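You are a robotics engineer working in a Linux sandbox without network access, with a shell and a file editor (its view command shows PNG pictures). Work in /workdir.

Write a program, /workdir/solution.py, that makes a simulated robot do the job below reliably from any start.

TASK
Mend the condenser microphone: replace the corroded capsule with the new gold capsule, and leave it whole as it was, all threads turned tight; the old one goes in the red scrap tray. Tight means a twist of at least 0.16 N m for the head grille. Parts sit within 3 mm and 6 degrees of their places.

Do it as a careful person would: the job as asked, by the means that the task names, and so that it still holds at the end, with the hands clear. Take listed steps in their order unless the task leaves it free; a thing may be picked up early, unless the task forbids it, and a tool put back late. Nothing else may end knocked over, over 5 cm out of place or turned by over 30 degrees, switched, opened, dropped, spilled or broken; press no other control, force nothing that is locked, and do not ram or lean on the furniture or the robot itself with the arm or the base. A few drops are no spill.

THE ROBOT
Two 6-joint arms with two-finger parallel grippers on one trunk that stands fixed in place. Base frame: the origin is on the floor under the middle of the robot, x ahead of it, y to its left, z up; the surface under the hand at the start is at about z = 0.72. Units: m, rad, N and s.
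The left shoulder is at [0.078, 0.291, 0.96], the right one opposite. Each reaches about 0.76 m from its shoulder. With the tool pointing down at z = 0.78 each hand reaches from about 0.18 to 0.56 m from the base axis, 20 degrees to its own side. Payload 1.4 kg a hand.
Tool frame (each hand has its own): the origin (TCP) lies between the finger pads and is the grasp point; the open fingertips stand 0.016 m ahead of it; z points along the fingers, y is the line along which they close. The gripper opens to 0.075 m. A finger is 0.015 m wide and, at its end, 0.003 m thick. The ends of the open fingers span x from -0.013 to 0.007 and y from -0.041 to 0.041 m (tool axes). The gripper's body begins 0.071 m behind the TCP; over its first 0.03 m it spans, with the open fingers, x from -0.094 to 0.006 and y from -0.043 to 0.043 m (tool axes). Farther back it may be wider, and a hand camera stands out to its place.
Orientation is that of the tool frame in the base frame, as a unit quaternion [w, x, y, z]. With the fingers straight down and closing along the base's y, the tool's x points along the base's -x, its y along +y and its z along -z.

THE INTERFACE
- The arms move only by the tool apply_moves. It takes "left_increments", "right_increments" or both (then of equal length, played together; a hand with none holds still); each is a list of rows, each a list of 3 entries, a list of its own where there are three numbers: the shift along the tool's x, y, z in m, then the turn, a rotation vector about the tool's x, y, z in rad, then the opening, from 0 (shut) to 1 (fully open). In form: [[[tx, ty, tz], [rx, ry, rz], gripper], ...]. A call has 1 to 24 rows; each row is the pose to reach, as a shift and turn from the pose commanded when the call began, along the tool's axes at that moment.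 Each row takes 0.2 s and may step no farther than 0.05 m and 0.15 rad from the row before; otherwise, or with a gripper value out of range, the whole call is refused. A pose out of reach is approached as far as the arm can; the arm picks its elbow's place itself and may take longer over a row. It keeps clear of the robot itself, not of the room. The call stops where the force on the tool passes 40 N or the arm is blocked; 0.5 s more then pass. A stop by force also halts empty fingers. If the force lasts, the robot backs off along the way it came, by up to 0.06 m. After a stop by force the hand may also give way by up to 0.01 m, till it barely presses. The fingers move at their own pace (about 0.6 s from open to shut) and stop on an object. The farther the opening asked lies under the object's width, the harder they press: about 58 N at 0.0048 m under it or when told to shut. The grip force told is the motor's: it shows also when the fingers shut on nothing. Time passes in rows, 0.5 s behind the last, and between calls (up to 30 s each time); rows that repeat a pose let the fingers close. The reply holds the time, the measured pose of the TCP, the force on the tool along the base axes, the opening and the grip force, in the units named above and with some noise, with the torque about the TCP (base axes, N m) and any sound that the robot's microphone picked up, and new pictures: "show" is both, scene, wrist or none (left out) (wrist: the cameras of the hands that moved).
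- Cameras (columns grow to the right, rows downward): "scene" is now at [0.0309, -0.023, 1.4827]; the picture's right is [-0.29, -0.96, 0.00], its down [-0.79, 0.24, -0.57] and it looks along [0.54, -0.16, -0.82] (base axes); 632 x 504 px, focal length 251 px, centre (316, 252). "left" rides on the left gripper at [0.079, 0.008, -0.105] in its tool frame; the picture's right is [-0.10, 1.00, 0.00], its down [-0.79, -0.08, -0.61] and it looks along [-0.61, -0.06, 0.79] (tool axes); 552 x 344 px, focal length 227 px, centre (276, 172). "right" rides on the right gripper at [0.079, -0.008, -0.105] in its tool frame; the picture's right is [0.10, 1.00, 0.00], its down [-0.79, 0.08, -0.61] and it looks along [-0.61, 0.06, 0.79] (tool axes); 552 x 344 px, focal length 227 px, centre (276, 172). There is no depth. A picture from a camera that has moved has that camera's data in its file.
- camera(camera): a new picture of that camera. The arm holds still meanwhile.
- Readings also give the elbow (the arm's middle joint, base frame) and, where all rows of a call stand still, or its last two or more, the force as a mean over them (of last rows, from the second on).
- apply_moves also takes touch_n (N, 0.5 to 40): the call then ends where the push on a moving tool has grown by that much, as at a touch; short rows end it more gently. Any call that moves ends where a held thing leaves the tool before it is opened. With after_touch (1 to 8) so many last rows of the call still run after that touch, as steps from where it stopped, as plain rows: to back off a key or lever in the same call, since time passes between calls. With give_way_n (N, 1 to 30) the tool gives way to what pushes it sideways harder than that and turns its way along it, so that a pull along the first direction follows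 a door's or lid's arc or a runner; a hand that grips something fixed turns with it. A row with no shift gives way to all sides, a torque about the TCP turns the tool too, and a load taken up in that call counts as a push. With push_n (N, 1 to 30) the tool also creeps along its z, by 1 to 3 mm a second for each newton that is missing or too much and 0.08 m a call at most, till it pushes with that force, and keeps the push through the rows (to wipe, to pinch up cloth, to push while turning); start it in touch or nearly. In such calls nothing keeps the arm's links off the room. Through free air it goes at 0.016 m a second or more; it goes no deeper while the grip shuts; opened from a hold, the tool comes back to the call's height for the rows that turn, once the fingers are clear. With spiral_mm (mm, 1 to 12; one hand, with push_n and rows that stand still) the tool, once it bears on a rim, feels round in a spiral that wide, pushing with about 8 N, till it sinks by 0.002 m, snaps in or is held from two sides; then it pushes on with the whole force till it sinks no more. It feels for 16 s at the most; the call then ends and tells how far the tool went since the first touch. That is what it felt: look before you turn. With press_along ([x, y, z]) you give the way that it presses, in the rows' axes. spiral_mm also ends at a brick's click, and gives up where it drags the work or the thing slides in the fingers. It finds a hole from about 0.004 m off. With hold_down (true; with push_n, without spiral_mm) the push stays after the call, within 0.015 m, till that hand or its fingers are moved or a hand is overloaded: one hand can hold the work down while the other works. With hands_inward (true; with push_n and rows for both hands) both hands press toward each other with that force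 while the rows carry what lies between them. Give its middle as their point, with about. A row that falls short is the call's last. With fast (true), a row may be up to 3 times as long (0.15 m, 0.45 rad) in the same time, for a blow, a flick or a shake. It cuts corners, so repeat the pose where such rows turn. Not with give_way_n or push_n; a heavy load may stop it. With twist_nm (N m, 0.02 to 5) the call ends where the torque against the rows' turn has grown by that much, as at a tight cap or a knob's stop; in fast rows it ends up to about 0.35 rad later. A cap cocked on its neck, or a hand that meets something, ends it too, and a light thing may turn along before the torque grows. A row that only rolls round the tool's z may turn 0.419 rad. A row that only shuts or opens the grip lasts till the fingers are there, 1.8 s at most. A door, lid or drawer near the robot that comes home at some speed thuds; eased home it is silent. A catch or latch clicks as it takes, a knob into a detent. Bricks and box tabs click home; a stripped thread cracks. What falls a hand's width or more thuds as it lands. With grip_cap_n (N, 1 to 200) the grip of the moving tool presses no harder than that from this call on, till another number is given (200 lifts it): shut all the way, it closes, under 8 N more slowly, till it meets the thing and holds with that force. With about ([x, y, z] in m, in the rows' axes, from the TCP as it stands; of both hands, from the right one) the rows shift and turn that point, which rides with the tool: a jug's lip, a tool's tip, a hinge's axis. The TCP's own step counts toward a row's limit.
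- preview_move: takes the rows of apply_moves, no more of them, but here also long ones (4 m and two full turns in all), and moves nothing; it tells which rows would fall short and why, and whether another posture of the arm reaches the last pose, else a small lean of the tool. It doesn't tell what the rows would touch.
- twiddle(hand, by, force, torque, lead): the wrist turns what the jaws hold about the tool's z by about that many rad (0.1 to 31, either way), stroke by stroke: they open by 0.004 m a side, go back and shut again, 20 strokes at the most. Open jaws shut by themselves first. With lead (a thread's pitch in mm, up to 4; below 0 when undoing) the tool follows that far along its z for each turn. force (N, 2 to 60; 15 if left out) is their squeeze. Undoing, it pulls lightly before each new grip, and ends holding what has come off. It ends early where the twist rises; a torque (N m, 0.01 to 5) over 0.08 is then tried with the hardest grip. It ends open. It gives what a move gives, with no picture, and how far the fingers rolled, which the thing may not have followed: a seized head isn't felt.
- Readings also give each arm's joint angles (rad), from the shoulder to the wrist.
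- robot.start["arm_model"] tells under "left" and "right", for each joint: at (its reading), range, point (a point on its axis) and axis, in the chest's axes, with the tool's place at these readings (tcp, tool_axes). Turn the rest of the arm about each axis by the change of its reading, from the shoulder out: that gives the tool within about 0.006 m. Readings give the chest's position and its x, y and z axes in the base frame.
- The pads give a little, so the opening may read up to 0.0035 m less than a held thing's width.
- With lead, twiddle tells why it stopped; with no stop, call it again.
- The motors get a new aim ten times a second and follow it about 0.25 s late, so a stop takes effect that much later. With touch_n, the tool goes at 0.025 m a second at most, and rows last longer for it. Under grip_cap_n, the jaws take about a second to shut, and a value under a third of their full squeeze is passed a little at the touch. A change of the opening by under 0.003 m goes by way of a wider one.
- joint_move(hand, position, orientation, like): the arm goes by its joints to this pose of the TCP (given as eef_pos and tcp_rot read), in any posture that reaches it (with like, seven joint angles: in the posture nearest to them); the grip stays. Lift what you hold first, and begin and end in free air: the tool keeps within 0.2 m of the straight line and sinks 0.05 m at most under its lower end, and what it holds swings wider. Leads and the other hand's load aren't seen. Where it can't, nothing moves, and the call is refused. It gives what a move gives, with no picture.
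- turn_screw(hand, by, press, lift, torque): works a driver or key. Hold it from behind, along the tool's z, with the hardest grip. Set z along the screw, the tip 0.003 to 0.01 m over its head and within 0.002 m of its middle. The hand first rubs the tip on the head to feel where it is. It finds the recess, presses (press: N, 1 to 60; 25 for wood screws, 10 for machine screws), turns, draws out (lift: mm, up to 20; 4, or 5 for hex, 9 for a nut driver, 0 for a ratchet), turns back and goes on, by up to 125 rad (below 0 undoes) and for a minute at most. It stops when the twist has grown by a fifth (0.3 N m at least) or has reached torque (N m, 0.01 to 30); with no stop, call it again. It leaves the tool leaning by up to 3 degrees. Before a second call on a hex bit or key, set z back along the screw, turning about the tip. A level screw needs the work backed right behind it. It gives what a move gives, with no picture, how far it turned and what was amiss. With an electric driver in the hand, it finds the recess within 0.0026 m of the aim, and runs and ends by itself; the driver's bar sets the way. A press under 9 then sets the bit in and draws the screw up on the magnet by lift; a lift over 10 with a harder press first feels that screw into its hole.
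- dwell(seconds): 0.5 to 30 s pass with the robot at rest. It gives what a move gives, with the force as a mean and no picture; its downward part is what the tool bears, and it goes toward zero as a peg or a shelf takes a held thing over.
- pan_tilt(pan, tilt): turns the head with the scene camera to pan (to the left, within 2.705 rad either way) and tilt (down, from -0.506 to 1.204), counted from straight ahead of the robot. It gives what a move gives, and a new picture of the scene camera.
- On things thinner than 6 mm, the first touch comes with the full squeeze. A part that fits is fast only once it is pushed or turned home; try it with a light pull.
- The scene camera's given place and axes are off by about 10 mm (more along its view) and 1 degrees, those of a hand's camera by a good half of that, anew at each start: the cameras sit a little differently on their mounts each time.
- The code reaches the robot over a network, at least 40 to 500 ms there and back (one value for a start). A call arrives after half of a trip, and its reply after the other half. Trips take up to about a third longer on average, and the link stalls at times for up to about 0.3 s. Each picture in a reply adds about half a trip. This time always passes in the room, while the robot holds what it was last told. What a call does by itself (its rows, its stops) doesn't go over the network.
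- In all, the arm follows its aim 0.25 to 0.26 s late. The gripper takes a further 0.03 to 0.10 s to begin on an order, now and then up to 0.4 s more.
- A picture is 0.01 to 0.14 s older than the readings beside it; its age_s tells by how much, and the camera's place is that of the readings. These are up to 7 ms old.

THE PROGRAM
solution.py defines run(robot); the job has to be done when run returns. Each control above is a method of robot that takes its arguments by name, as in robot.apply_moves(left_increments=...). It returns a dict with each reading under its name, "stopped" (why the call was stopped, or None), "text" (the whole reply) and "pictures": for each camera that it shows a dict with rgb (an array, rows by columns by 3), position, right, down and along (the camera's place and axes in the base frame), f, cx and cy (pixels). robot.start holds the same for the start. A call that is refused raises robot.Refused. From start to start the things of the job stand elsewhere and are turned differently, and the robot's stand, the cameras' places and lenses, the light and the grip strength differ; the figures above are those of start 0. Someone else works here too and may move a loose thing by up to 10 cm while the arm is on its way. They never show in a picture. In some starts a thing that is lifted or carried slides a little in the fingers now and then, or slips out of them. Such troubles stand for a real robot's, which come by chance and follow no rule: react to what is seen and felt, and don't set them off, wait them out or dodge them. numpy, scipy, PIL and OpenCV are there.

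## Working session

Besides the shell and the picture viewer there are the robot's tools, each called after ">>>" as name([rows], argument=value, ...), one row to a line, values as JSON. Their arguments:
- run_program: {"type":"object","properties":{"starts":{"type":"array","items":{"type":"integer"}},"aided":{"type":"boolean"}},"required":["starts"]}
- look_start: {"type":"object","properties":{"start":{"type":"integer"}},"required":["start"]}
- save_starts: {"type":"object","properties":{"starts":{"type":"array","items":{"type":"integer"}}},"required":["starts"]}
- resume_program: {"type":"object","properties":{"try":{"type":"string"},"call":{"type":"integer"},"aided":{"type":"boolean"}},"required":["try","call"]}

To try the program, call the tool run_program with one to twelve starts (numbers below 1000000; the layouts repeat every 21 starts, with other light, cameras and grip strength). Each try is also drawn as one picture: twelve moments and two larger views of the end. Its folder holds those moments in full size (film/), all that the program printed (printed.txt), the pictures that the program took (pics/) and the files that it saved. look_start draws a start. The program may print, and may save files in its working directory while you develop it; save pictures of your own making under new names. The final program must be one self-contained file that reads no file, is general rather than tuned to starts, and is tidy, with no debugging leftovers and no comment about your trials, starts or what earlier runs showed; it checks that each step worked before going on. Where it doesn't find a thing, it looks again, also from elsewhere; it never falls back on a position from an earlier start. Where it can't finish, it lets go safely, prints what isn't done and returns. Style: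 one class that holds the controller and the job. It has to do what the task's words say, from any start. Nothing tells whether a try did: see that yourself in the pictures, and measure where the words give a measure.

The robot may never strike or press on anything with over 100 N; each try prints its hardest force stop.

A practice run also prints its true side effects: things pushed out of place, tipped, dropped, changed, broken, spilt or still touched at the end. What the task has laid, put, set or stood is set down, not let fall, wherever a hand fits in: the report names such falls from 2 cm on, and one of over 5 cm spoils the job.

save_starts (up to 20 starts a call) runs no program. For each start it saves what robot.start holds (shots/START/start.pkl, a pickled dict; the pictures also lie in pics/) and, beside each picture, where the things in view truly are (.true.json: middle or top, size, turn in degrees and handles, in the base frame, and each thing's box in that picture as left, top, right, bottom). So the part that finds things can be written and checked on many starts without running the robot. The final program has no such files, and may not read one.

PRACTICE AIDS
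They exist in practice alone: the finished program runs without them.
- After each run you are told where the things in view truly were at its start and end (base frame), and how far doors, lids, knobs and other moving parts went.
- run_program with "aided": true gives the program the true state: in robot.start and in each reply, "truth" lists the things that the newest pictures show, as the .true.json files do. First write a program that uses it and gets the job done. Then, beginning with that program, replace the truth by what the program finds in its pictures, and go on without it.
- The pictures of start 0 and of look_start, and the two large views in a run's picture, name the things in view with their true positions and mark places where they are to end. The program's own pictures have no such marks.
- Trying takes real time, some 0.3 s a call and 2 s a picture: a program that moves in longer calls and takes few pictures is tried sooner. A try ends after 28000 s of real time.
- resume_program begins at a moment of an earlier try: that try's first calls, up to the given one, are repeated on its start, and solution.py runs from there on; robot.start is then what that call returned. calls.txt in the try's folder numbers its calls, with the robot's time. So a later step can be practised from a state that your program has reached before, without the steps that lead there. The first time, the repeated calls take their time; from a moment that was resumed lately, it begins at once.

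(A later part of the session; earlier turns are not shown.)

```bash
cd /workdir; ls; wc -l sol/*.py dev/*.py; cat sol/00_head.py sol/10_kin.py
```

```text
dev
pics
runs
shots
sol
solution.py
start0
tmp
   87 sol/00_head.py
   79 sol/10_kin.py
   92 sol/20_motion.py
  143 sol/30_calib.py
  161 sol/40_fit.py
   15 dev/apex.py
   75 dev/ba.py
   57 dev/base.py
   67 dev/base2.py
   13 dev/crop.py
   34 dev/data.py
   44 dev/devkit.py
   37 dev/dims.py
   29 dev/e1.py
   33 dev/e2.py
   20 dev/e3.py
   26 dev/e4.py
   17 dev/e5.py
   35 dev/errfit.py
   32 dev/kin.py
    7 dev/load.py
   15 dev/mont.py
   21 dev/plat.py
   22 dev/reach.py
   14 dev/res.py
   16 dev/tcal.py
   23 dev/viz.py
   22 dev/x1.py
   16 dev/x2.py
   35 dev/x3.py
   34 dev/x4.py
   25 dev/x5.py
   33 dev/x6.py
   23 dev/x7.py
 1402 total
"""Mend the condenser microphone: swap its corroded capsule for the gold one."""
from types import SimpleNamespace as Record

import cv2
import numpy as np
from scipy import ndimage
from scipy.optimize import least_squares
from scipy.spatial.transform import Rotation

UP = np.array([0.0, 0.0, 1.0])
TABLE = 0.72
FULL_OPEN = 0.075
JOINTS = [0, 1, 3, 4, 5, 6]
# How far friction lets each joint rest from its command (rad).
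FRICTION = np.array([0.008, 0.025, 0.024, 0.027, 0.019, 0.017])
# Signs with which the joints' dithers largely cancel at the tool.
DITHER = np.array([1, 1, -1, 1, 1, 1])
FINGERTIP = np.array([0.003, 0.0395, 0.016])
# Tool poses (x, y, z, yaw, lean) of the left hand for its calibration; mirrored for the right.
SURVEY = [(0.27, 0.22, 0.97, -0.2, 0.15), (0.30, 0.05, 0.99, -0.3, 0.5), (0.36, 0.03, 0.97, 0.6, 0.3),
          (0.46, 0.08, 0.99, 0.1, 0.65), (0.47, 0.16, 0.97, -0.6, 0.4), (0.36, 0.20, 1.05, -0.9, 0.7),
          (0.35, 0.14, 0.98, 0.1, 0.75), (0.32, 0.28, 1.05, 0.5, 0.7), (0.43, 0.30, 0.97, 0.4, 0.3),
          (0.48, 0.36, 0.99, -0.3, 0.7), (0.42, 0.42, 0.97, -0.9, 0.35), (0.30, 0.42, 0.98, -0.7, 0.6),
          (0.25, 0.45, 0.98, 0.0, 0.2)]

# Outline of one finger, y counted from its pad, and of the gripper's body (tool axes).
FINGER = np.array([(0.005, 0, 0.016), (0.005, 0.003, 0.016), (-0.003, 0, 0.016), (0.006, 0.017, -0.045),
                   (0.006, 0.028, -0.066), (-0.02, 0, -0.003), (-0.094, 0, -0.07)])
PALM = np.array([(x, y, z) for x in (-0.094, 0.008) for y in (-0.046, 0.046) for z in (-0.11, -0.063)])

# Brightness, yellowness and glitter of the surfaces, the table's being (1, 0, 0).
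TONES = dict(table=(1.0, 0, 0), black=(0.33, 0, 0), green=(0.36, 0, 0), mesh=(0.4, 0, 0), steel=(0.85, 0, 0),
             band=(0.7, 0, 0), dome=(0.9, 0, 1), white=(1.05, 0, 0), gold=(0.75, 0.7, 0), hole=(0.45, 0.1, 0))
# Things are made of frustums: surface, radius at each end, and the ends (a number is a height on the axis).
BODY = [("black", 0.0458, 0.0458, 0.0023, 0.0138), ("black", 0.0302, 0.0302, 0.0138, 0.0407),
        ("steel", 0.026, 0.026, 0.0407, 0.098), ("black", 0.0262, 0.0262, 0.0824, 0.086),
        ("gold", 0.0227, 0.0227, 0.098, 0.1037), ("gold", 0.0227, 0.0222, 0.1037, 0.1049),
        ("white", 0.0113, 0.0113, 0.1049, 0.113), ("hole", 0.0064, 0.0064, 0.113, 0.1131)]
GRILLE = [("band", 0.0265, 0.0265, -0.0333, -0.0196), ("mesh", 0.0265, 0.0263, -0.0196, 0.0215),
          ("band", 0.0263, 0.0258, 0.0215, 0.0307), ("dome", 0.0258, 0.0258, 0.0307, 0.0308)]
STEM = [("gold", 0.0055, 0.0055, -0.0315, -0.0241), ("black", 0.0097, 0.0097, -0.0241, -0.021),
        ("black", 0.0097, 0.005, -0.021, -0.015)]
DISC = (0.01685, 0.01685, (0, -0.0041, 0), (0, 0.0041, 0))


def unit(v):
    v = np.asarray(v, float)
    return v / np.maximum(np.linalg.norm(v, axis=-1, keepdims=True), 1e-12)


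def wrap(angle, period=2 * np.pi):
    return (angle + period / 2) % period - period / 2


def cross(a, b):
    return np.stack([a[..., 1] * b[..., 2] - a[..., 2] * b[..., 1],
                     a[..., 2] * b[..., 0] - a[..., 0] * b[..., 2],
                     a[..., 0] * b[..., 1] - a[..., 1] * b[..., 0]], -1)


def turn(rotvec):
    return cv2.Rodrigues(np.array(rotvec, float))[0]


def rotvec_of(matrix):
    return Rotation.from_matrix(matrix).as_rotvec()


def heading(angle):
    return np.array([np.cos(angle), np.sin(angle), 0.0])


def tool_axes(yaw, lean=0.0, roll=0.0):
    """Fingers down, leaning by lean toward the heading yaw; the camera trails on the other side."""
    return turn([0, 0, yaw]) @ turn([0, -lean, 0]) @ np.diag([-1.0, 1.0, -1.0]) @ turn([0, 0, roll])


class MicrophoneMender:
    """Controller for the two soft arms, and the repair job done with them."""

    class Trouble(Exception):
        """A step that could not be made to work."""

    def __init__(self, robot):
        self.robot = robot
        self.state = robot.start
        self.arms = {side: self.make_arm(side) for side in ("left", "right")}

    # ------------------------------------------------------------------ kinematics

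    def make_arm(self, side):
        start = self.robot.start
        model = start["arm_model"][side]
        chest, axes = np.array(start["chest position"]), np.array(start["chest axes"]).T
        arm = Record(
            side=side,
            at=np.array(model["at"])[JOINTS],
            limits=np.array(model["range"])[JOINTS],
            points=np.array(model["point"])[JOINTS] @ axes.T + chest,
            axes=unit(np.array(model["axis"])[JOINTS] @ axes.T),
            tcp=axes @ model["tcp"] + chest,
            tcp_axes=Rotation.from_matrix(axes @ np.array(model["tool_axes"]).T).as_matrix(),
            offsets=np.zeros(6),
            droop=np.zeros(6),
            calibrated=False,
            grip=min(1.0, start[side + "_width"] / FULL_OPEN))
        picture = start["pictures"][side]
        p, R = self.read_pose(arm, start)
        arm.camera_at = R.T @ (picture["position"] - p)
        arm.camera_axes = Rotation.from_matrix(R.T @ self.picture_axes(picture)).as_matrix()
        arm.command = self.joints(arm, start)
        return arm

    @staticmethod
    def picture_axes(picture):
        return np.array([picture["right"], picture["down"], picture["along"]]).T

    @staticmethod
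    def read_pose(arm, reply):
        w, x, y, z = reply[arm.side + "_tcp_rot"]
        return np.array(reply[arm.side + "_eef_pos"]), Rotation.from_quat([x, y, z, w]).as_matrix()

    @staticmethod
    def chain(arm, q):
        """Tool pose, Jacobian and joint places for the given joint angles."""
        R, t = np.eye(3), np.zeros(3)
        places, axes = np.empty((6, 3)), np.empty((6, 3))
        for i in range(6):
            places[i], axes[i] = R @ arm.points[i] + t, R @ arm.axes[i]
            R = R @ turn(arm.axes[i] * (q[i] - arm.at[i]))
            t = places[i] - R @ arm.points[i]
        p = R @ arm.tcp + t
        return p, R @ arm.tcp_axes, np.vstack([cross(axes, p - places).T, axes.T]), places

    def joints(self, arm, reply=None):
        """Joint readings, sharpened with the finer reading of the tool pose."""
        reply = reply or self.state
        q = np.array(reply[arm.side + "_joint angles"])[JOINTS]
        p, R, J, _ = self.chain(arm, q)
        p_read, R_read = self.read_pose(arm, reply)
        weight = np.repeat([5.0, 0.75], 3)
        Jw = J * weight[:, None]
        gap = weight * np.r_[p_read - p, rotvec_of(R_read @ R.T)]
        return q + np.linalg.solve(Jw.T @ Jw + np.eye(6), Jw.T @ gap)

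    def pose(self, arm, q=None):
        """Where the tool truly is at these joint readings (by default the present ones)."""
        return self.chain(arm, (self.joints(arm) if q is None else q) + arm.offsets)[:2]

    def solve(self, arm, p, R, seed=None, margin=0.04):
        """Joint readings that truly put the tool at this pose, or None."""
        q = np.array(arm.command if seed is None else seed, float)
        weight = np.repeat([1.0, 0.2], 3)
        for _ in range(40):
            p_now, R_now, J, _ = self.chain(arm, q + arm.offsets)
            gap = weight * np.r_[p - p_now, cv2.Rodrigues(R @ R_now.T)[0].ravel()]
            if np.abs(gap).max() < 2e-5:
                return q
            Jw = J * weight[:, None]
            step = np.linalg.solve(Jw.T @ Jw + 1e-5 * np.eye(6), Jw.T @ gap)
            moved = np.clip(q + step * min(1.0, 0.5 / np.abs(step).max()),
                            arm.limits[:, 0] + margin, arm.limits[:, 1] - margin)
            if np.abs(moved - q).max() < 1e-5:
                break
            q = moved
        return None
```

```bash
cd /workdir; cat sol/20_motion.py sol/30_calib.py
```

```text
    # ------------------------------------------------------------------ motion

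    def call(self, name, **arguments):
        reply = getattr(self.robot, name)(**arguments)
        if "left_eef_pos" in reply:
            self.state = reply
        return reply

    def play(self, arm, path, grip=None, show=None, **options):
        """Command these joint angles row by row. grip is one opening, or one for each row."""
        grips = np.broadcast_to(arm.grip if grip is None else grip, len(path))
        path = np.clip(path, arm.limits[:, 0] + 0.003, arm.limits[:, 1] - 0.003)
        longest = np.array([0.045, 0.14]) * (3 if options.get("fast") else 1)
        steps = []
        for before, q, opening in zip(np.vstack([arm.command, path]), path, grips):
            speed = self.chain(arm, (before + q) / 2)[2] @ (q - before)
            count = 1 + int(np.max(np.linalg.norm(speed.reshape(2, 3), axis=1) / longest))
            steps += [(part, float(opening)) for part in np.linspace(before, q, count + 1)[1:]]
        while steps:
            p0, R0 = self.chain(arm, arm.command)[:2]
            rows = []
            for q, opening in steps[:24]:
                p, R = self.chain(arm, q)[:2]
                rows.append([(R0.T @ (p - p0)).tolist(), rotvec_of(R0.T @ R).tolist(), opening])
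            steps = steps[24:]
            if show and not steps:
                options["show"] = show
            reply = self.call("apply_moves", **{arm.side + "_increments": rows}, **options)
            arm.command, arm.grip = q, opening
            if reply["stopped"] or any("out of reach" in key for key in reply):
                arm.command = self.joints(arm)
                break
        return reply

    def sweep(self, arm, corners, step=0.035):
        """Rows along a joint path from the present command, eased at both ends."""
        corners = np.vstack([arm.command, corners])
        lengths = [0.0]
        for a, b in zip(corners, corners[1:]):
            speeds = [self.chain(arm, a + (b - a) * t)[2] @ (b - a) for t in (0.0, 0.5, 1.0)]
            lengths.append(1e-6 + max(max(np.linalg.norm(v[:3]) / step, np.linalg.norm(v[3:]) / (3.5 * step)) for v in speeds))
        along = np.cumsum(lengths)
        pace = np.ones(int(along[-1]) + 3)
        pace[[0, -1]] = 0.5
        marks = np.cumsum(pace) / pace.sum() * along[-1]
        return np.array([np.interp(marks, along, column) for column in corners.T]).T

    def travel(self, arm, corners, step=0.035, hold=2, **options):
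        path = self.sweep(arm, corners, step)
        return self.play(arm, np.vstack([path] + [path[-1]] * hold), **options)

    def shake_in(self, arm, q, **options):
        """Come to rest at a command with a fading dither, which takes the joints' friction out."""
        sizes = np.linspace(1.5, 0.7, 20) * np.tile([1, 1, -1, -1], 5)
        path = [q + FRICTION * DITHER * size for size in sizes] + [q, q]
        return self.play(arm, path, fast=True, **options)

    def settle(self, arm, q, tolerance=0.001, tries=3):
        """Bring the joint readings to q."""
        for _ in range(tries):
            self.shake_in(arm, q + arm.droop)
            miss = q - self.joints(arm)
            arm.droop = np.clip(arm.droop + 0.6 * miss, -0.05, 0.05)
            gap = self.chain(arm, q)[2] @ miss
            if np.linalg.norm(gap[:3] * [1, 1, 0.5]) < tolerance and np.linalg.norm(gap[3:]) < 8 * tolerance:
                break

    def line(self, arm, q, p, R=None, spacing=0.02):
        """Joint readings along a straight line of the tool from the readings q, or None."""
        p0, R0 = self.pose(arm, q)
        twist = np.zeros(3) if R is None else rotvec_of(R0.T @ R)
        count = 1 + int(max(np.linalg.norm(p - p0) / spacing, np.linalg.norm(twist) / (5 * spacing)))
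        path = []
        for share in np.arange(1, count + 1) / count:
            q = self.solve(arm, p0 + (p - p0) * share, R0 @ turn(twist * share), q)
            if q is None:
                return None
            path.append(q)

    def glide(self, arm, path, hold=2, **options):
        """Follow joint readings closely, each joint led by its own friction."""
        path = np.vstack([self.joints(arm), path])
        lead = 0.9 * FRICTION * np.tanh(np.diff(path, axis=0) / 0.002)
        rows = path[1:] + arm.droop + lead
        return self.play(arm, np.vstack([rows] + [rows[-1]] * hold + [path[-1] + arm.droop]), **options)

    def set_grip(self, arm, width, force=None, **options):
        if force:
            options["grip_cap_n"] = force
        return self.play(arm, [arm.command] * (4 if width == 0 else 2), np.clip(width / FULL_OPEN, 0, 1), **options)

    # ------------------------------------------------------------------ self-calibration

    def view_of(self, camera, reply):
        """A picture with the best known place of its camera."""
        picture = reply["pictures"][camera]
        view = Record(camera=camera, rgb=np.asarray(picture["rgb"]), f=picture["f"],
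                      centre=np.array([picture["cx"], picture["cy"]], float),
                      p=np.array(picture["position"]), R=self.picture_axes(picture))
        if camera in self.arms:
            arm = self.arms[camera]
            view.q, view.width = self.joints(arm, reply), reply[camera + "_width"]
            self.place_view(view)
        return view

    def place_view(self, view):
        arm = self.arms[view.camera]
        view.tool_p, view.tool_R = self.pose(arm, view.q)
        view.p, view.R = view.tool_p + view.tool_R @ arm.camera_at, view.tool_R @ arm.camera_axes

    @staticmethod
    def project(view, points):
        local = (points - view.p) @ view.R
        return view.centre + view.f * local[..., :2] / np.maximum(local[..., 2:], 1e-3)

    @staticmethod
    def local_rays(view, pixels):
        flat = (np.asarray(pixels, float) - view.centre) / view.f
        return unit(np.concatenate([flat, np.ones_like(flat[..., :1])], -1))

    def find_fingertips(self, arm, views):
        """The tips of the open fingers in the hand's pictures, and a mask of the gripper."""
        light = np.percentile([view.rgb.mean(2) for view in views], 80, axis=0).astype(np.float32)
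        mounted = Record(p=arm.camera_at, R=arm.camera_axes, f=views[0].f, centre=views[0].centre)
        tips, levels = [], []
        for u, v in self.project(mounted, FINGERTIP * [[1, -1, 1], [1, 1, 1]]).astype(int):
            patch = cv2.resize(light[v - 35:v + 45, u - 45:u + 45], None, fx=4, fy=4, interpolation=cv2.INTER_LINEAR)
            levels.append((np.percentile(patch, 3) + np.percentile(patch, 70)) / 2)
            labels, _ = ndimage.label(patch < levels[-1])
            finger = np.bincount(labels[-1], minlength=2)[1:].argmax() + 1
            rows, columns = np.nonzero(labels == finger)
            if len(rows) == 0:
                raise self.Trouble(f"the {arm.side} camera does not show its fingers")
            end = rows < rows.min() + 8
            tips.append([u - 45 + (columns[end].mean() + 0.5) / 4, v - 35 + rows.min() / 4])
        gripper = cv2.dilate((light < np.mean(levels)).astype(np.uint8), np.ones((9, 9), np.uint8))
        return np.array(tips), gripper

    def match_views(self, views, gripper):
        """Pairs of rays that meet the same spot of the room from two views."""
        sift = cv2.SIFT_create(1500, contrastThreshold=0.015)
        rays, marks = [], []
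        for view in views:
            keys, mark = sift.detectAndCompute(cv2.cvtColor(view.rgb, cv2.COLOR_RGB2GRAY), 1 - gripper)
            mark = np.zeros((0, 128), np.float32) if mark is None else mark
            rays.append(self.local_rays(view, np.array([key.pt for key in keys]).reshape(-1, 2) + 0.25))
            marks.append(np.sqrt(mark / mark.sum(1, keepdims=True)))
        matches = []
        for a in range(len(views)):
            for b in range(a):
                if min(len(rays[a]), len(rays[b])) < 20:
                    continue
                likeness = marks[a] @ marks[b].T
                best = likeness.argmax(1)
                second, first = np.sqrt(np.maximum(2 - 2 * np.partition(likeness, -2, 1)[:, -2:], 0)).T
                keep = (likeness.argmax(0)[best] == np.arange(len(best))) & (first < 0.75 * second)
                ra, rb = rays[a][keep], rays[b][best[keep]]
                normal = unit(cross(views[b].p - views[a].p, ra @ views[a].R.T))
                keep = np.abs((normal * (rb @ views[b].R.T)).sum(1)) < 0.15
                ra, rb = ra[keep], rb[keep]
                if len(ra) < 15:
                    continue
                _, agree = cv2.findEssentialMat(ra[:, :2] / ra[:, 2:], rb[:, :2] / rb[:, 2:], np.eye(3),
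                                                cv2.RANSAC, 0.999, 1.0 / views[a].f)
                if agree is not None and agree.sum() >= 12:
                    keep = np.flatnonzero(agree)
                    keep = keep[::1 + len(keep) // 120]
                    matches.append((a, b, ra[keep], rb[keep]))
        return matches

    def fit_calibration(self, arm, views):
        """Joint offsets and camera mount that make the views agree; returns the agreeing share."""
        tips, gripper = self.find_fingertips(arm, views)
        matches = self.match_views(views, gripper)
        if len(matches) < len(views):
            return 0.0
        f = views[0].f
        spread = np.r_[0.002, 0.012, 0.012, 0.04, 0.04, 0.04, [0.005] * 3, [0.008] * 3,
                       np.tile([0.0008, 0.0012, 0.0012, 0.002, 0.002, 0.002], len(views))]

        def mount(x):
            return arm.camera_at + x[6:9], turn(x[9:12]) @ arm.camera_axes

        def misses(x):
            at, axes = mount(x)
            cameras = []
            for view, slack in zip(views, x[12:].reshape(-1, 6)):
                p, R = self.chain(arm, view.q + x[:6] + slack)[:2]
                cameras.append((p + R @ at, R @ axes))
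            out = []
            for a, b, ra, rb in matches:
                base = cameras[b][0] - cameras[a][0]
                ra, rb = ra @ cameras[a][1].T, rb @ cameras[b][1].T
                na, nb = cross(base, ra), cross(base, rb)
                out.append(f * (na * rb).sum(1) / np.sqrt((na ** 2).sum(1) + (nb ** 2).sum(1) + 1e-6))
            return np.concatenate(out)

        def residuals(z, scale):
            x = np.r_[z, np.zeros(len(spread) - len(z))] * spread
            at, axes = mount(x)
            mounted = Record(p=at, R=axes, f=f, centre=views[0].centre)
            tip_miss = self.project(mounted, FINGERTIP * [[1, -1, 1], [1, 1, 1]]) - tips
            miss = misses(x) / scale
            return np.r_[np.sign(miss) * np.sqrt(np.log1p(miss ** 2)) * 0.6, tip_miss.ravel() / 0.3, z]

        z = np.zeros(12)
        for scale in (6.0, 1.5):
            z = least_squares(residuals, z, args=(scale,), max_nfev=15).x
        z = least_squares(residuals, np.r_[z, np.zeros(len(spread) - 12)], args=(0.4,), max_nfev=10).x
        x = z * spread
        agreeing = np.mean(np.abs(misses(x)) < 0.7)
        if agreeing > 0.75:
            arm.offsets, (arm.camera_at, arm.camera_axes) = x[:6], mount(x)
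            arm.calibrated = True
            for view in views:
                self.place_view(view)
        return agreeing

    def survey_joints(self, arm, x, y, z, yaw, lean):
        sign = 1 if arm.side == "left" else -1
        return self.solve(arm, np.array([x, sign * y, z]), tool_axes(sign * yaw, lean), arm.at)

    def calibrate(self, arm):
        """Look round from above the table and learn where the hand and its camera truly are."""
        views = []
        for rise in (0.0, 0.03):
            for x, y, z, yaw, lean in SURVEY:
                q = self.survey_joints(arm, x, y, z + rise, yaw, lean)
                if q is not None:
                    views.append(self.view_of(arm.side, self.travel(arm, q, hold=3, grip=1.0, show="wrist")))
            if self.fit_calibration(arm, views) > 0.75:
                return views
        raise self.Trouble(f"the {arm.side} hand could not be calibrated")
```

```bash
cd /workdir; cat sol/40_fit.py; cat dev/devkit.py dev/mk.sh dev/res.py dev/data.py dev/load.py
```

```text
    # ------------------------------------------------------------------ fitting shapes to pictures

    @staticmethod
    def make_shape(frustums):
        surfaces, first, last, *ends = zip(*frustums)
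        start, end = (np.array([UP * spot if np.isscalar(spot) else spot for spot in spots]) for spots in ends)
        length = np.linalg.norm(end - start, axis=1)
        return Record(start=start, axis=unit(end - start), length=length, radius=np.array(first),
                      slope=(np.array(last) - first) / length, tone=np.array([TONES[name] for name in surfaces]))

    def develop(self, view):
        """Add to a view its colours relative to the table's, their gradients, and where the hand hides it."""
        height, width = view.rgb.shape[:2]

        def distance_from(*solids):
            mask = np.ones((height, width), np.uint8)
            for corners in solids:
                pixels = self.project(view, view.tool_p + corners @ view.tool_R.T) - 0.5
                cv2.fillConvexPoly(mask, cv2.convexHull(np.round(pixels).astype(np.int32)), 0)
            return cv2.distanceTransform(mask, cv2.DIST_L2, 3) - cv2.distanceTransform(1 - mask, cv2.DIST_L2, 3)

        finger = FINGER + [0, view.width / 2, 0]
        view.off_palm = distance_from(PALM)
        view.off_hand = distance_from(PALM, finger, finger * [1, -1, 1])
        spots = np.array([(x, y, TABLE) for x in np.arange(0.22, 0.6, 0.01) for y in np.arange(-0.45, 0.5, 0.01)])
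        pixels = self.project(view, spots)
        colours = self.sample(view.rgb, pixels)[self.sample(view.off_hand, pixels) > 3]
        table = np.median(colours if len(colours) > 50 else view.rgb[view.off_hand > 3], axis=0)
        view.colour = cv2.GaussianBlur((view.rgb / np.maximum(table, 5)).astype(np.float32), (0, 0), 0.6)
        tones = view.colour @ np.float32([[1 / 3, 1], [1 / 3, 0], [1 / 3, -1]])
        view.slopes = np.dstack([cv2.Scharr(tones, -1, 1, 0, scale=1 / 32), cv2.Scharr(tones, -1, 0, 1, scale=1 / 32)])
        view.soft_slopes = cv2.GaussianBlur(view.slopes, (0, 0), 1.3)
        return view

    @staticmethod
    def sample(image, pixels):
        """The image's values at these places; 0 outside it."""
        flat = np.clip(pixels.reshape(-1, 2) - 0.5, -9, 9999).astype(np.float32)
        grid = np.pad(flat, ((0, 1024 - len(flat) % 1024), (0, 0))).reshape(-1, 1024, 2)
        values = cv2.remap(image, grid, None, cv2.INTER_LINEAR).reshape(-1, *image.shape[2:])
        return values[:len(flat)].reshape(pixels.shape[:-1] + image.shape[2:])

    @staticmethod
    def cast(things, eye, rays):
        """Distance and tone of the first surface that each ray meets (inf and the table's if none)."""
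        depths, tones = [np.full((len(rays), 1), 9.0)], [[TONES["table"]]]
        for thing in things:
            shape = thing.shape
            origin, way = (eye - thing.p) @ thing.R - shape.start, rays @ thing.R
            level, climb = (origin * shape.axis).sum(1), way @ shape.axis.T + 1e-9
            radius, flare = shape.radius + shape.slope * level, shape.slope * climb
            a = 1 - climb ** 2 - flare ** 2 + 1e-9
            b = way @ origin.T - level * climb - radius * flare
            c = (origin ** 2).sum(1) - level ** 2 - radius ** 2
            t = np.array([(-b - np.sqrt(np.maximum(b * b - a * c, 0))) / a, -level / climb, (shape.length - level) / climb])
            inside = (t > 0) & (np.abs(level + t * climb - shape.length / 2) < shape.length / 2 + 1e-6)
            depths.append(np.where(inside & ((a * t + 2 * b) * t + c < 1e-9), t, np.inf).min(0))
            tones.append(shape.tone)
        depths = np.hstack(depths)
        return depths.min(1), np.vstack(tones)[depths.argmin(1)]

    def outline(self, view, thing, others, spacing=2.0):
        """The visible edges of a thing: points in its own frame, their normals and the contrast across them."""
        shape, eye = thing.shape, (view.p - thing.p) @ thing.R
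        points, tangents = [], []
        for start, axis, length, radius, slope in zip(shape.start, shape.axis, shape.length, shape.radius, shape.slope):
            level = (eye - start) @ axis
            toward = eye - start - level * axis + 1e-7
            u, v = unit(toward), unit(cross(axis, toward))
            pitch = spacing * np.linalg.norm(eye - start) / view.f
            for s in (0, length):
                count = 6 + int(2 * np.pi * (radius + slope * s) / pitch)
                angle = np.arange(count)[:, None] * 2 * np.pi / count
                points.append(start + s * axis + (radius + slope * s) * (np.cos(angle) * u + np.sin(angle) * v))
                tangents.append(np.cos(angle) * v - np.sin(angle) * u)
            cosine = (radius + slope * level) / np.linalg.norm(toward)
            for side in (-1, 1) if abs(cosine) < 1 else ():
                out = cosine * u + side * np.sqrt(1 - cosine ** 2) * v
                s = np.arange(pitch / 2, length, pitch)[:, None]
                points.append(start + s * axis + (radius + slope * s) * out)
                tangents.append(np.tile(axis + slope * out, (len(s), 1)))
        points, tangents = np.vstack(points), np.vstack(tangents)
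        spots = thing.p + points @ thing.R.T
        pixels = self.project(view, spots)
        along = unit(self.project(view, spots + 1e-4 * tangents @ thing.R.T) - pixels)
        normals = along[:, ::-1] * [1, -1]
        probes = np.vstack([pixels - 0.6 * normals, pixels, pixels + 0.6 * normals])
        depth, tone = self.cast([thing, *others], view.p, self.local_rays(view, probes) @ view.R.T)
        depth, tone = depth.reshape(3, -1), tone.reshape(3, -1, 3)
        off_hand = self.sample(view.off_hand, pixels)
        in_tool = (spots - view.tool_p) @ view.tool_R
        before_finger = (off_hand < -3) & (np.abs(in_tool[:, 1]) < view.width / 2) & (in_tool[:, 2] < 0.04)
        tone[(depth > 8) & before_finger] = TONES["black"]
        contrast, either_way = (tone[2] - tone[0])[:, :2], tone[2, :, 2] != tone[0, :, 2]
        contrast[either_way] = 0.3, 0
        contrast[:, 0] *= np.where(np.abs(contrast[:, 1]) > 0.3, 0.3, 1)
        size = np.linalg.norm(contrast, axis=1)
        keep = ((depth[1] > np.linalg.norm(spots - view.p, axis=1) - 0.0015) & (size > 0.25)
                & ((off_hand > 2.5) | before_finger) & (self.sample(view.off_palm, pixels) > 2.5))
        probe = (normals[:, :, None] * unit(contrast)[:, None, :]).reshape(-1, 4)
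        return Record(points=points[keep], normals=normals[keep], probe=probe[keep], either_way=either_way[keep],
                      weight=np.minimum(size[keep] / 0.6, 1))

    def find_edges(self, view, edges, pixels, reach):
        """How far along its normal the picture's edge lies from each point, and how clear it is (0 to 1)."""
        offsets = np.arange(-reach - 0.5, reach + 0.6, 0.5)
        normals = edges.normals[:, None, None]
        grid = pixels[:, None, None] + offsets[:, None, None] * normals + np.arange(-2, 3)[:, None] * normals[..., ::-1] * [1, -1]
        slope = (self.sample(view.slopes, grid).mean(2) * edges.probe[:, None]).sum(2)
        slope = np.where(edges.either_way[:, None], np.abs(slope), slope)
        middle = slope[:, 1:-1]
        peaks = np.where((middle >= slope[:, :-2]) & (middle > slope[:, 2:]), middle, 0)
        best = (peaks * np.exp(-(offsets[1:-1] / reach) ** 2)).argmax(1)
        rows = np.arange(len(best))
        left, top, right = (slope[rows, best + k] for k in range(3))
        shift = np.clip((right - left) / np.maximum(2 * top - left - right, 1e-6) / 4, -0.25, 0.25)
        return offsets[best + 1] + shift, np.clip((peaks[rows, best] - 0.02) / 0.04, 0, 1)

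    def fit(self, thing, views, slack, others=(), reaches=(5, 3, 2, 2)):
        """A copy of the thing moved onto its edges in the views; slack is the doubt in its place and turn."""
        thing = Record(**vars(thing))
        p0, R0, slack = thing.p, thing.R, np.asarray(slack)
        for reach in reaches:
            found = []
            for view in views:
                edges = self.outline(view, thing, others)
                if len(edges.points):
                    pixels = self.project(view, thing.p + edges.points @ thing.R.T)
                    offset, clarity = self.find_edges(view, edges, pixels, reach)
                    found.append((view, edges, (pixels * edges.normals).sum(1) + offset, clarity))
            thing.support, thing.seen = 0.0, sum(edges.weight.sum() for _, edges, _, _ in found)
            for _ in range(4 if found else 0):
                normal = np.diag(slack ** -2.0)
                pull = normal @ np.r_[p0 - thing.p, rotvec_of(R0 @ thing.R.T)]
                thing.support = 0.0
                for view, edges, target, clarity in found:
                    arms = edges.points @ thing.R.T
                    local = (thing.p + arms - view.p) @ view.R
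                    flat = (local[:, :2] / local[:, 2:] * edges.normals).sum(1)
                    miss = target - edges.normals @ view.centre - view.f * flat
                    by_shift = view.f / local[:, 2:] * np.c_[edges.normals, -flat] @ view.R.T
                    J = np.c_[by_shift, cross(arms, by_shift)]
                    weight = edges.weight * clarity / (1 + (miss / (0.35 * reach)) ** 2) ** 2
                    normal, pull = normal + J.T @ (J * weight[:, None]), pull + J.T @ (weight * miss)
                    thing.support += (edges.weight * clarity)[np.abs(miss) < 1.2].sum() / (thing.seen + 5)
                step = np.linalg.solve(normal, pull)
                thing.p, thing.R = thing.p + step[:3], turn(step[3:]) @ thing.R
        return thing

    def slide(self, thing, views, shifts, others=()):
        """The shift that lays the thing's edges best on the views', and a score for it."""
        scores, total = np.zeros(len(shifts)), 5.0
        for view in views:
            edges = self.outline(view, thing, others, spacing=3.0)
            pixels = self.project(view, (thing.p + edges.points @ thing.R.T) + shifts[:, None])
            slope = (self.sample(view.soft_slopes, pixels) * edges.probe).sum(2)
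            slope = np.where(edges.either_way, np.abs(slope), slope)
            scores += np.clip(slope / 0.08, -0.5, 1) * (self.sample(view.off_hand, pixels) > 2) @ edges.weight
            total += edges.weight.sum()
        return shifts[scores.argmax()], scores.max() / total


import pickle, time
np.set_printoptions(precision=4,suppress=True,linewidth=220)
class Dev(MicrophoneMender):
    def __init__(s,robot):
        s.base=RESUME['call'] if 'RESUME' in globals() else 0; s.log=[['start',{},robot.start,None]]; s.out=open('dev.txt','w'); s.notes=[]
        if s.base:
            s.robot=Record(start=pickle.loads(RESUME['start'])); s.state=robot.start
            MicrophoneMender.__init__(s,s.robot); s.robot=robot; s.state=robot.start
            for h,d in pickle.loads(RESUME['arms']).items(): s.arms[h].__dict__.update(d)
            s.__dict__.update(pickle.loads(RESUME['more']))
        else: super().__init__(robot)
    def snap(s):
        import copy
        s.log[-1][3]=copy.deepcopy(dict(arms={h:a.__dict__ for h,a in s.arms.items()},more={k:v for k,v in s.__dict__.items() if k not in ('robot','state','arms','log','out','notes','base') and not k.startswith('_')}))
    def say(s,*a): print(f'[{s.base+len(s.log)-1} t={s.state["time"]:.0f}]',*a,file=s.out); s.out.flush()
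    def call(s,name,**k):
        s.snap()
        r=super().call(name,**k)
        s.log.append([name,k,r,None])
        x=[l for l in r['text'].split('\n') if not l.startswith(('left_','right_','chest','head pan','time')) and l.strip() and 'picture' not in l.lower() and 'joints allow' not in l]
        if x: s.say('  >',name,' | '.join(x)[:300])
        return r
    def rep(s,arm,tag='',target=None):
        h=arm.side; r=s.state; p,R=s.pose(arm)
        s.say(tag,'p',p,'' if target is None else ('miss',((p-target)*1000).round(1)),'z',R[:,2].round(3),'dq',((arm.command-s.joints(arm))*1000).round().astype(int),'roll',round(s.joints(arm)[5],3),'F',r[h+'_contact_force'],'T',r[h+'_torque'],'w',r[h+'_width'],'g',r[h+'_gripper_force'])
    def truth(s,name):
        for _,_,r,_ in reversed(s.log):
            for t in r.get('truth',[]) or []:
                if t['name']==name and 'centre' in t: return t
    def tr(s,cam='scene',names=('body','grille','d capsule')):
        r=s.call('camera',camera=cam)
        s.say('   T',' ; '.join(f"{t['name']} {t['centre']} y{t['yaw']} t{t['tilt']}" for t in r.get('truth',[]) if 'centre' in t and any(n in t['name'] for n in names)))
        return r
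    def save(s): s.snap(); pickle.dump(s.base,open('base.pkl','wb')); pickle.dump(s.log,open('log.pkl','wb')); pickle.dump(s.notes,open('notes.pkl','wb'))
    def cal(s,arm):
        v=s.calibrate(arm); s.say('CAL',arm.side,len(v),(arm.offsets*57.3).round(2),arm.camera_at,rotvec_of(arm.camera_axes)); return v
def run(robot):
    s=Dev(robot)
    try: experiment(s)
    except Exception:
        import traceback; s.say(traceback.format_exc()); print('EXC')
    finally: s.save()
#!/bin/bash
cd /workdir; cat sol/*.py dev/devkit.py "$@" > solution.py; python -c "import ast;ast.parse(open('solution.py').read())"
# usage: res.py RUN CALL  -> tmp/resume.py
import sys,pickle,os,numpy as np
run,n=sys.argv[1],int(sys.argv[2])
L=pickle.load(open(f'{run}/log.pkl','rb')); base=pickle.load(open(f'{run}/base.pkl','rb')) if os.path.exists(f'{run}/base.pkl') else None
if base is None: st=dict(arms=L[n][3],more={}); st['arms']['left']['grip']=1.0
else: st=L[n-base][3]
s0=pickle.load(open('shots/0/start.pkl','rb'))
for p in s0['pictures'].values(): p['rgb']=None
open('tmp/resume.py','w').write(f"\nRESUME=dict(call={n},start={pickle.dumps(s0)!r},arms={pickle.dumps(st['arms'])!r},more={pickle.dumps(st['more'])!r})\n")
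if base is None:
    import sys; sys.path.insert(0,'dev')
    s0=L[0][2]
    for p in s0['pictures'].values(): p['rgb']=None
    open('tmp/resume.py','w').write(f"\nRESUME=dict(call={n},start={pickle.dumps(s0)!r},arms={pickle.dumps(st['arms'])!r},more={pickle.dumps(st['more'])!r})\n")
import sys; sys.path.insert(0,'dev')
from load import *
import viz,copy
def getrun(run):
    L=pickle.load(open(f'runs/{run}/log.pkl','rb')); base=pickle.load(open(f'runs/{run}/base.pkl','rb')) if __import__('os').path.exists(f'runs/{run}/base.pkl') else 0
    return L,base
def views_of(run,cam='left',arms=None):
    L,base=getrun(run)
    s0=pickle.load(open('shots/0/start.pkl','rb')); m=offline(s0)
    snap=arms or L[-1][3]; snap=snap.get('arms',snap)
    for h,d in snap.items(): m.arms[h].__dict__.update(d)
    out={}
    for i,x in enumerate(L):
        if 'left_eef_pos' in x[2]: last=x[2]
        if cam in (x[2].get('pictures') or {}) and 'last' in dir():
            v=m.view_of(cam,{**last,**x[2]}); v.truth={t['name']:t for t in x[2].get('truth',[]) or [] if 'centre' in t}; v.n=i+base; out[i+base]=v
    return m,out
def up(view,sc,box=None,gamma=0.8):
    im=np.clip(255*(view.rgb[...,::-1]/255.)**gamma,0,255).astype(np.uint8)
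    return cv2.resize(im,None,fx=sc,fy=sc,interpolation=cv2.INTER_CUBIC)
def cut(im,uv,half,sc,label=''):
    u,v=(np.array(uv)*sc).astype(int); h=int(half*sc)
    im=cv2.copyMakeBorder(im,h,h,h,h,cv2.BORDER_CONSTANT); u=np.clip(u,0,im.shape[1]-2*h); v=np.clip(v,0,im.shape[0]-2*h)
    c=np.ascontiguousarray(im[v:v+2*h,u:u+2*h][::-1,::-1]); cv2.putText(c,str(label),(3,14),0,0.5,(0,255,0),1); return c
def Rz(a): return turn([0,0,a])
def draw(m,v,things,sc=4,gamma=0.7,res=False):
    im=up(v,sc,gamma=gamma)
    for t in things:
        e=m.outline(v,t,[o for o in things if o is not t])
        if not len(e.points): continue
        px=m.project(v,t.p+e.points@t.R.T); off,cl=m.find_edges(v,e,px,2)
        ok=(cl>0.5)&(np.abs(off)<1.2)
        viz.dots(im,px[ok],sc,(0,255,0),1); viz.dots(im,px[~ok],sc,(255,0,255),1)
    return im
import glob,types,sys,pickle,numpy as np
np.set_printoptions(precision=4,suppress=True,linewidth=200)
src=''.join(open(f).read() for f in sorted(glob.glob('/workdir/sol/*.py')))
open('/workdir/tmp/built.py','w').write(src)
exec(compile(src,'/workdir/tmp/built.py','exec'))
def offline(start):
    return MicrophoneMender(Record(start=start))
```

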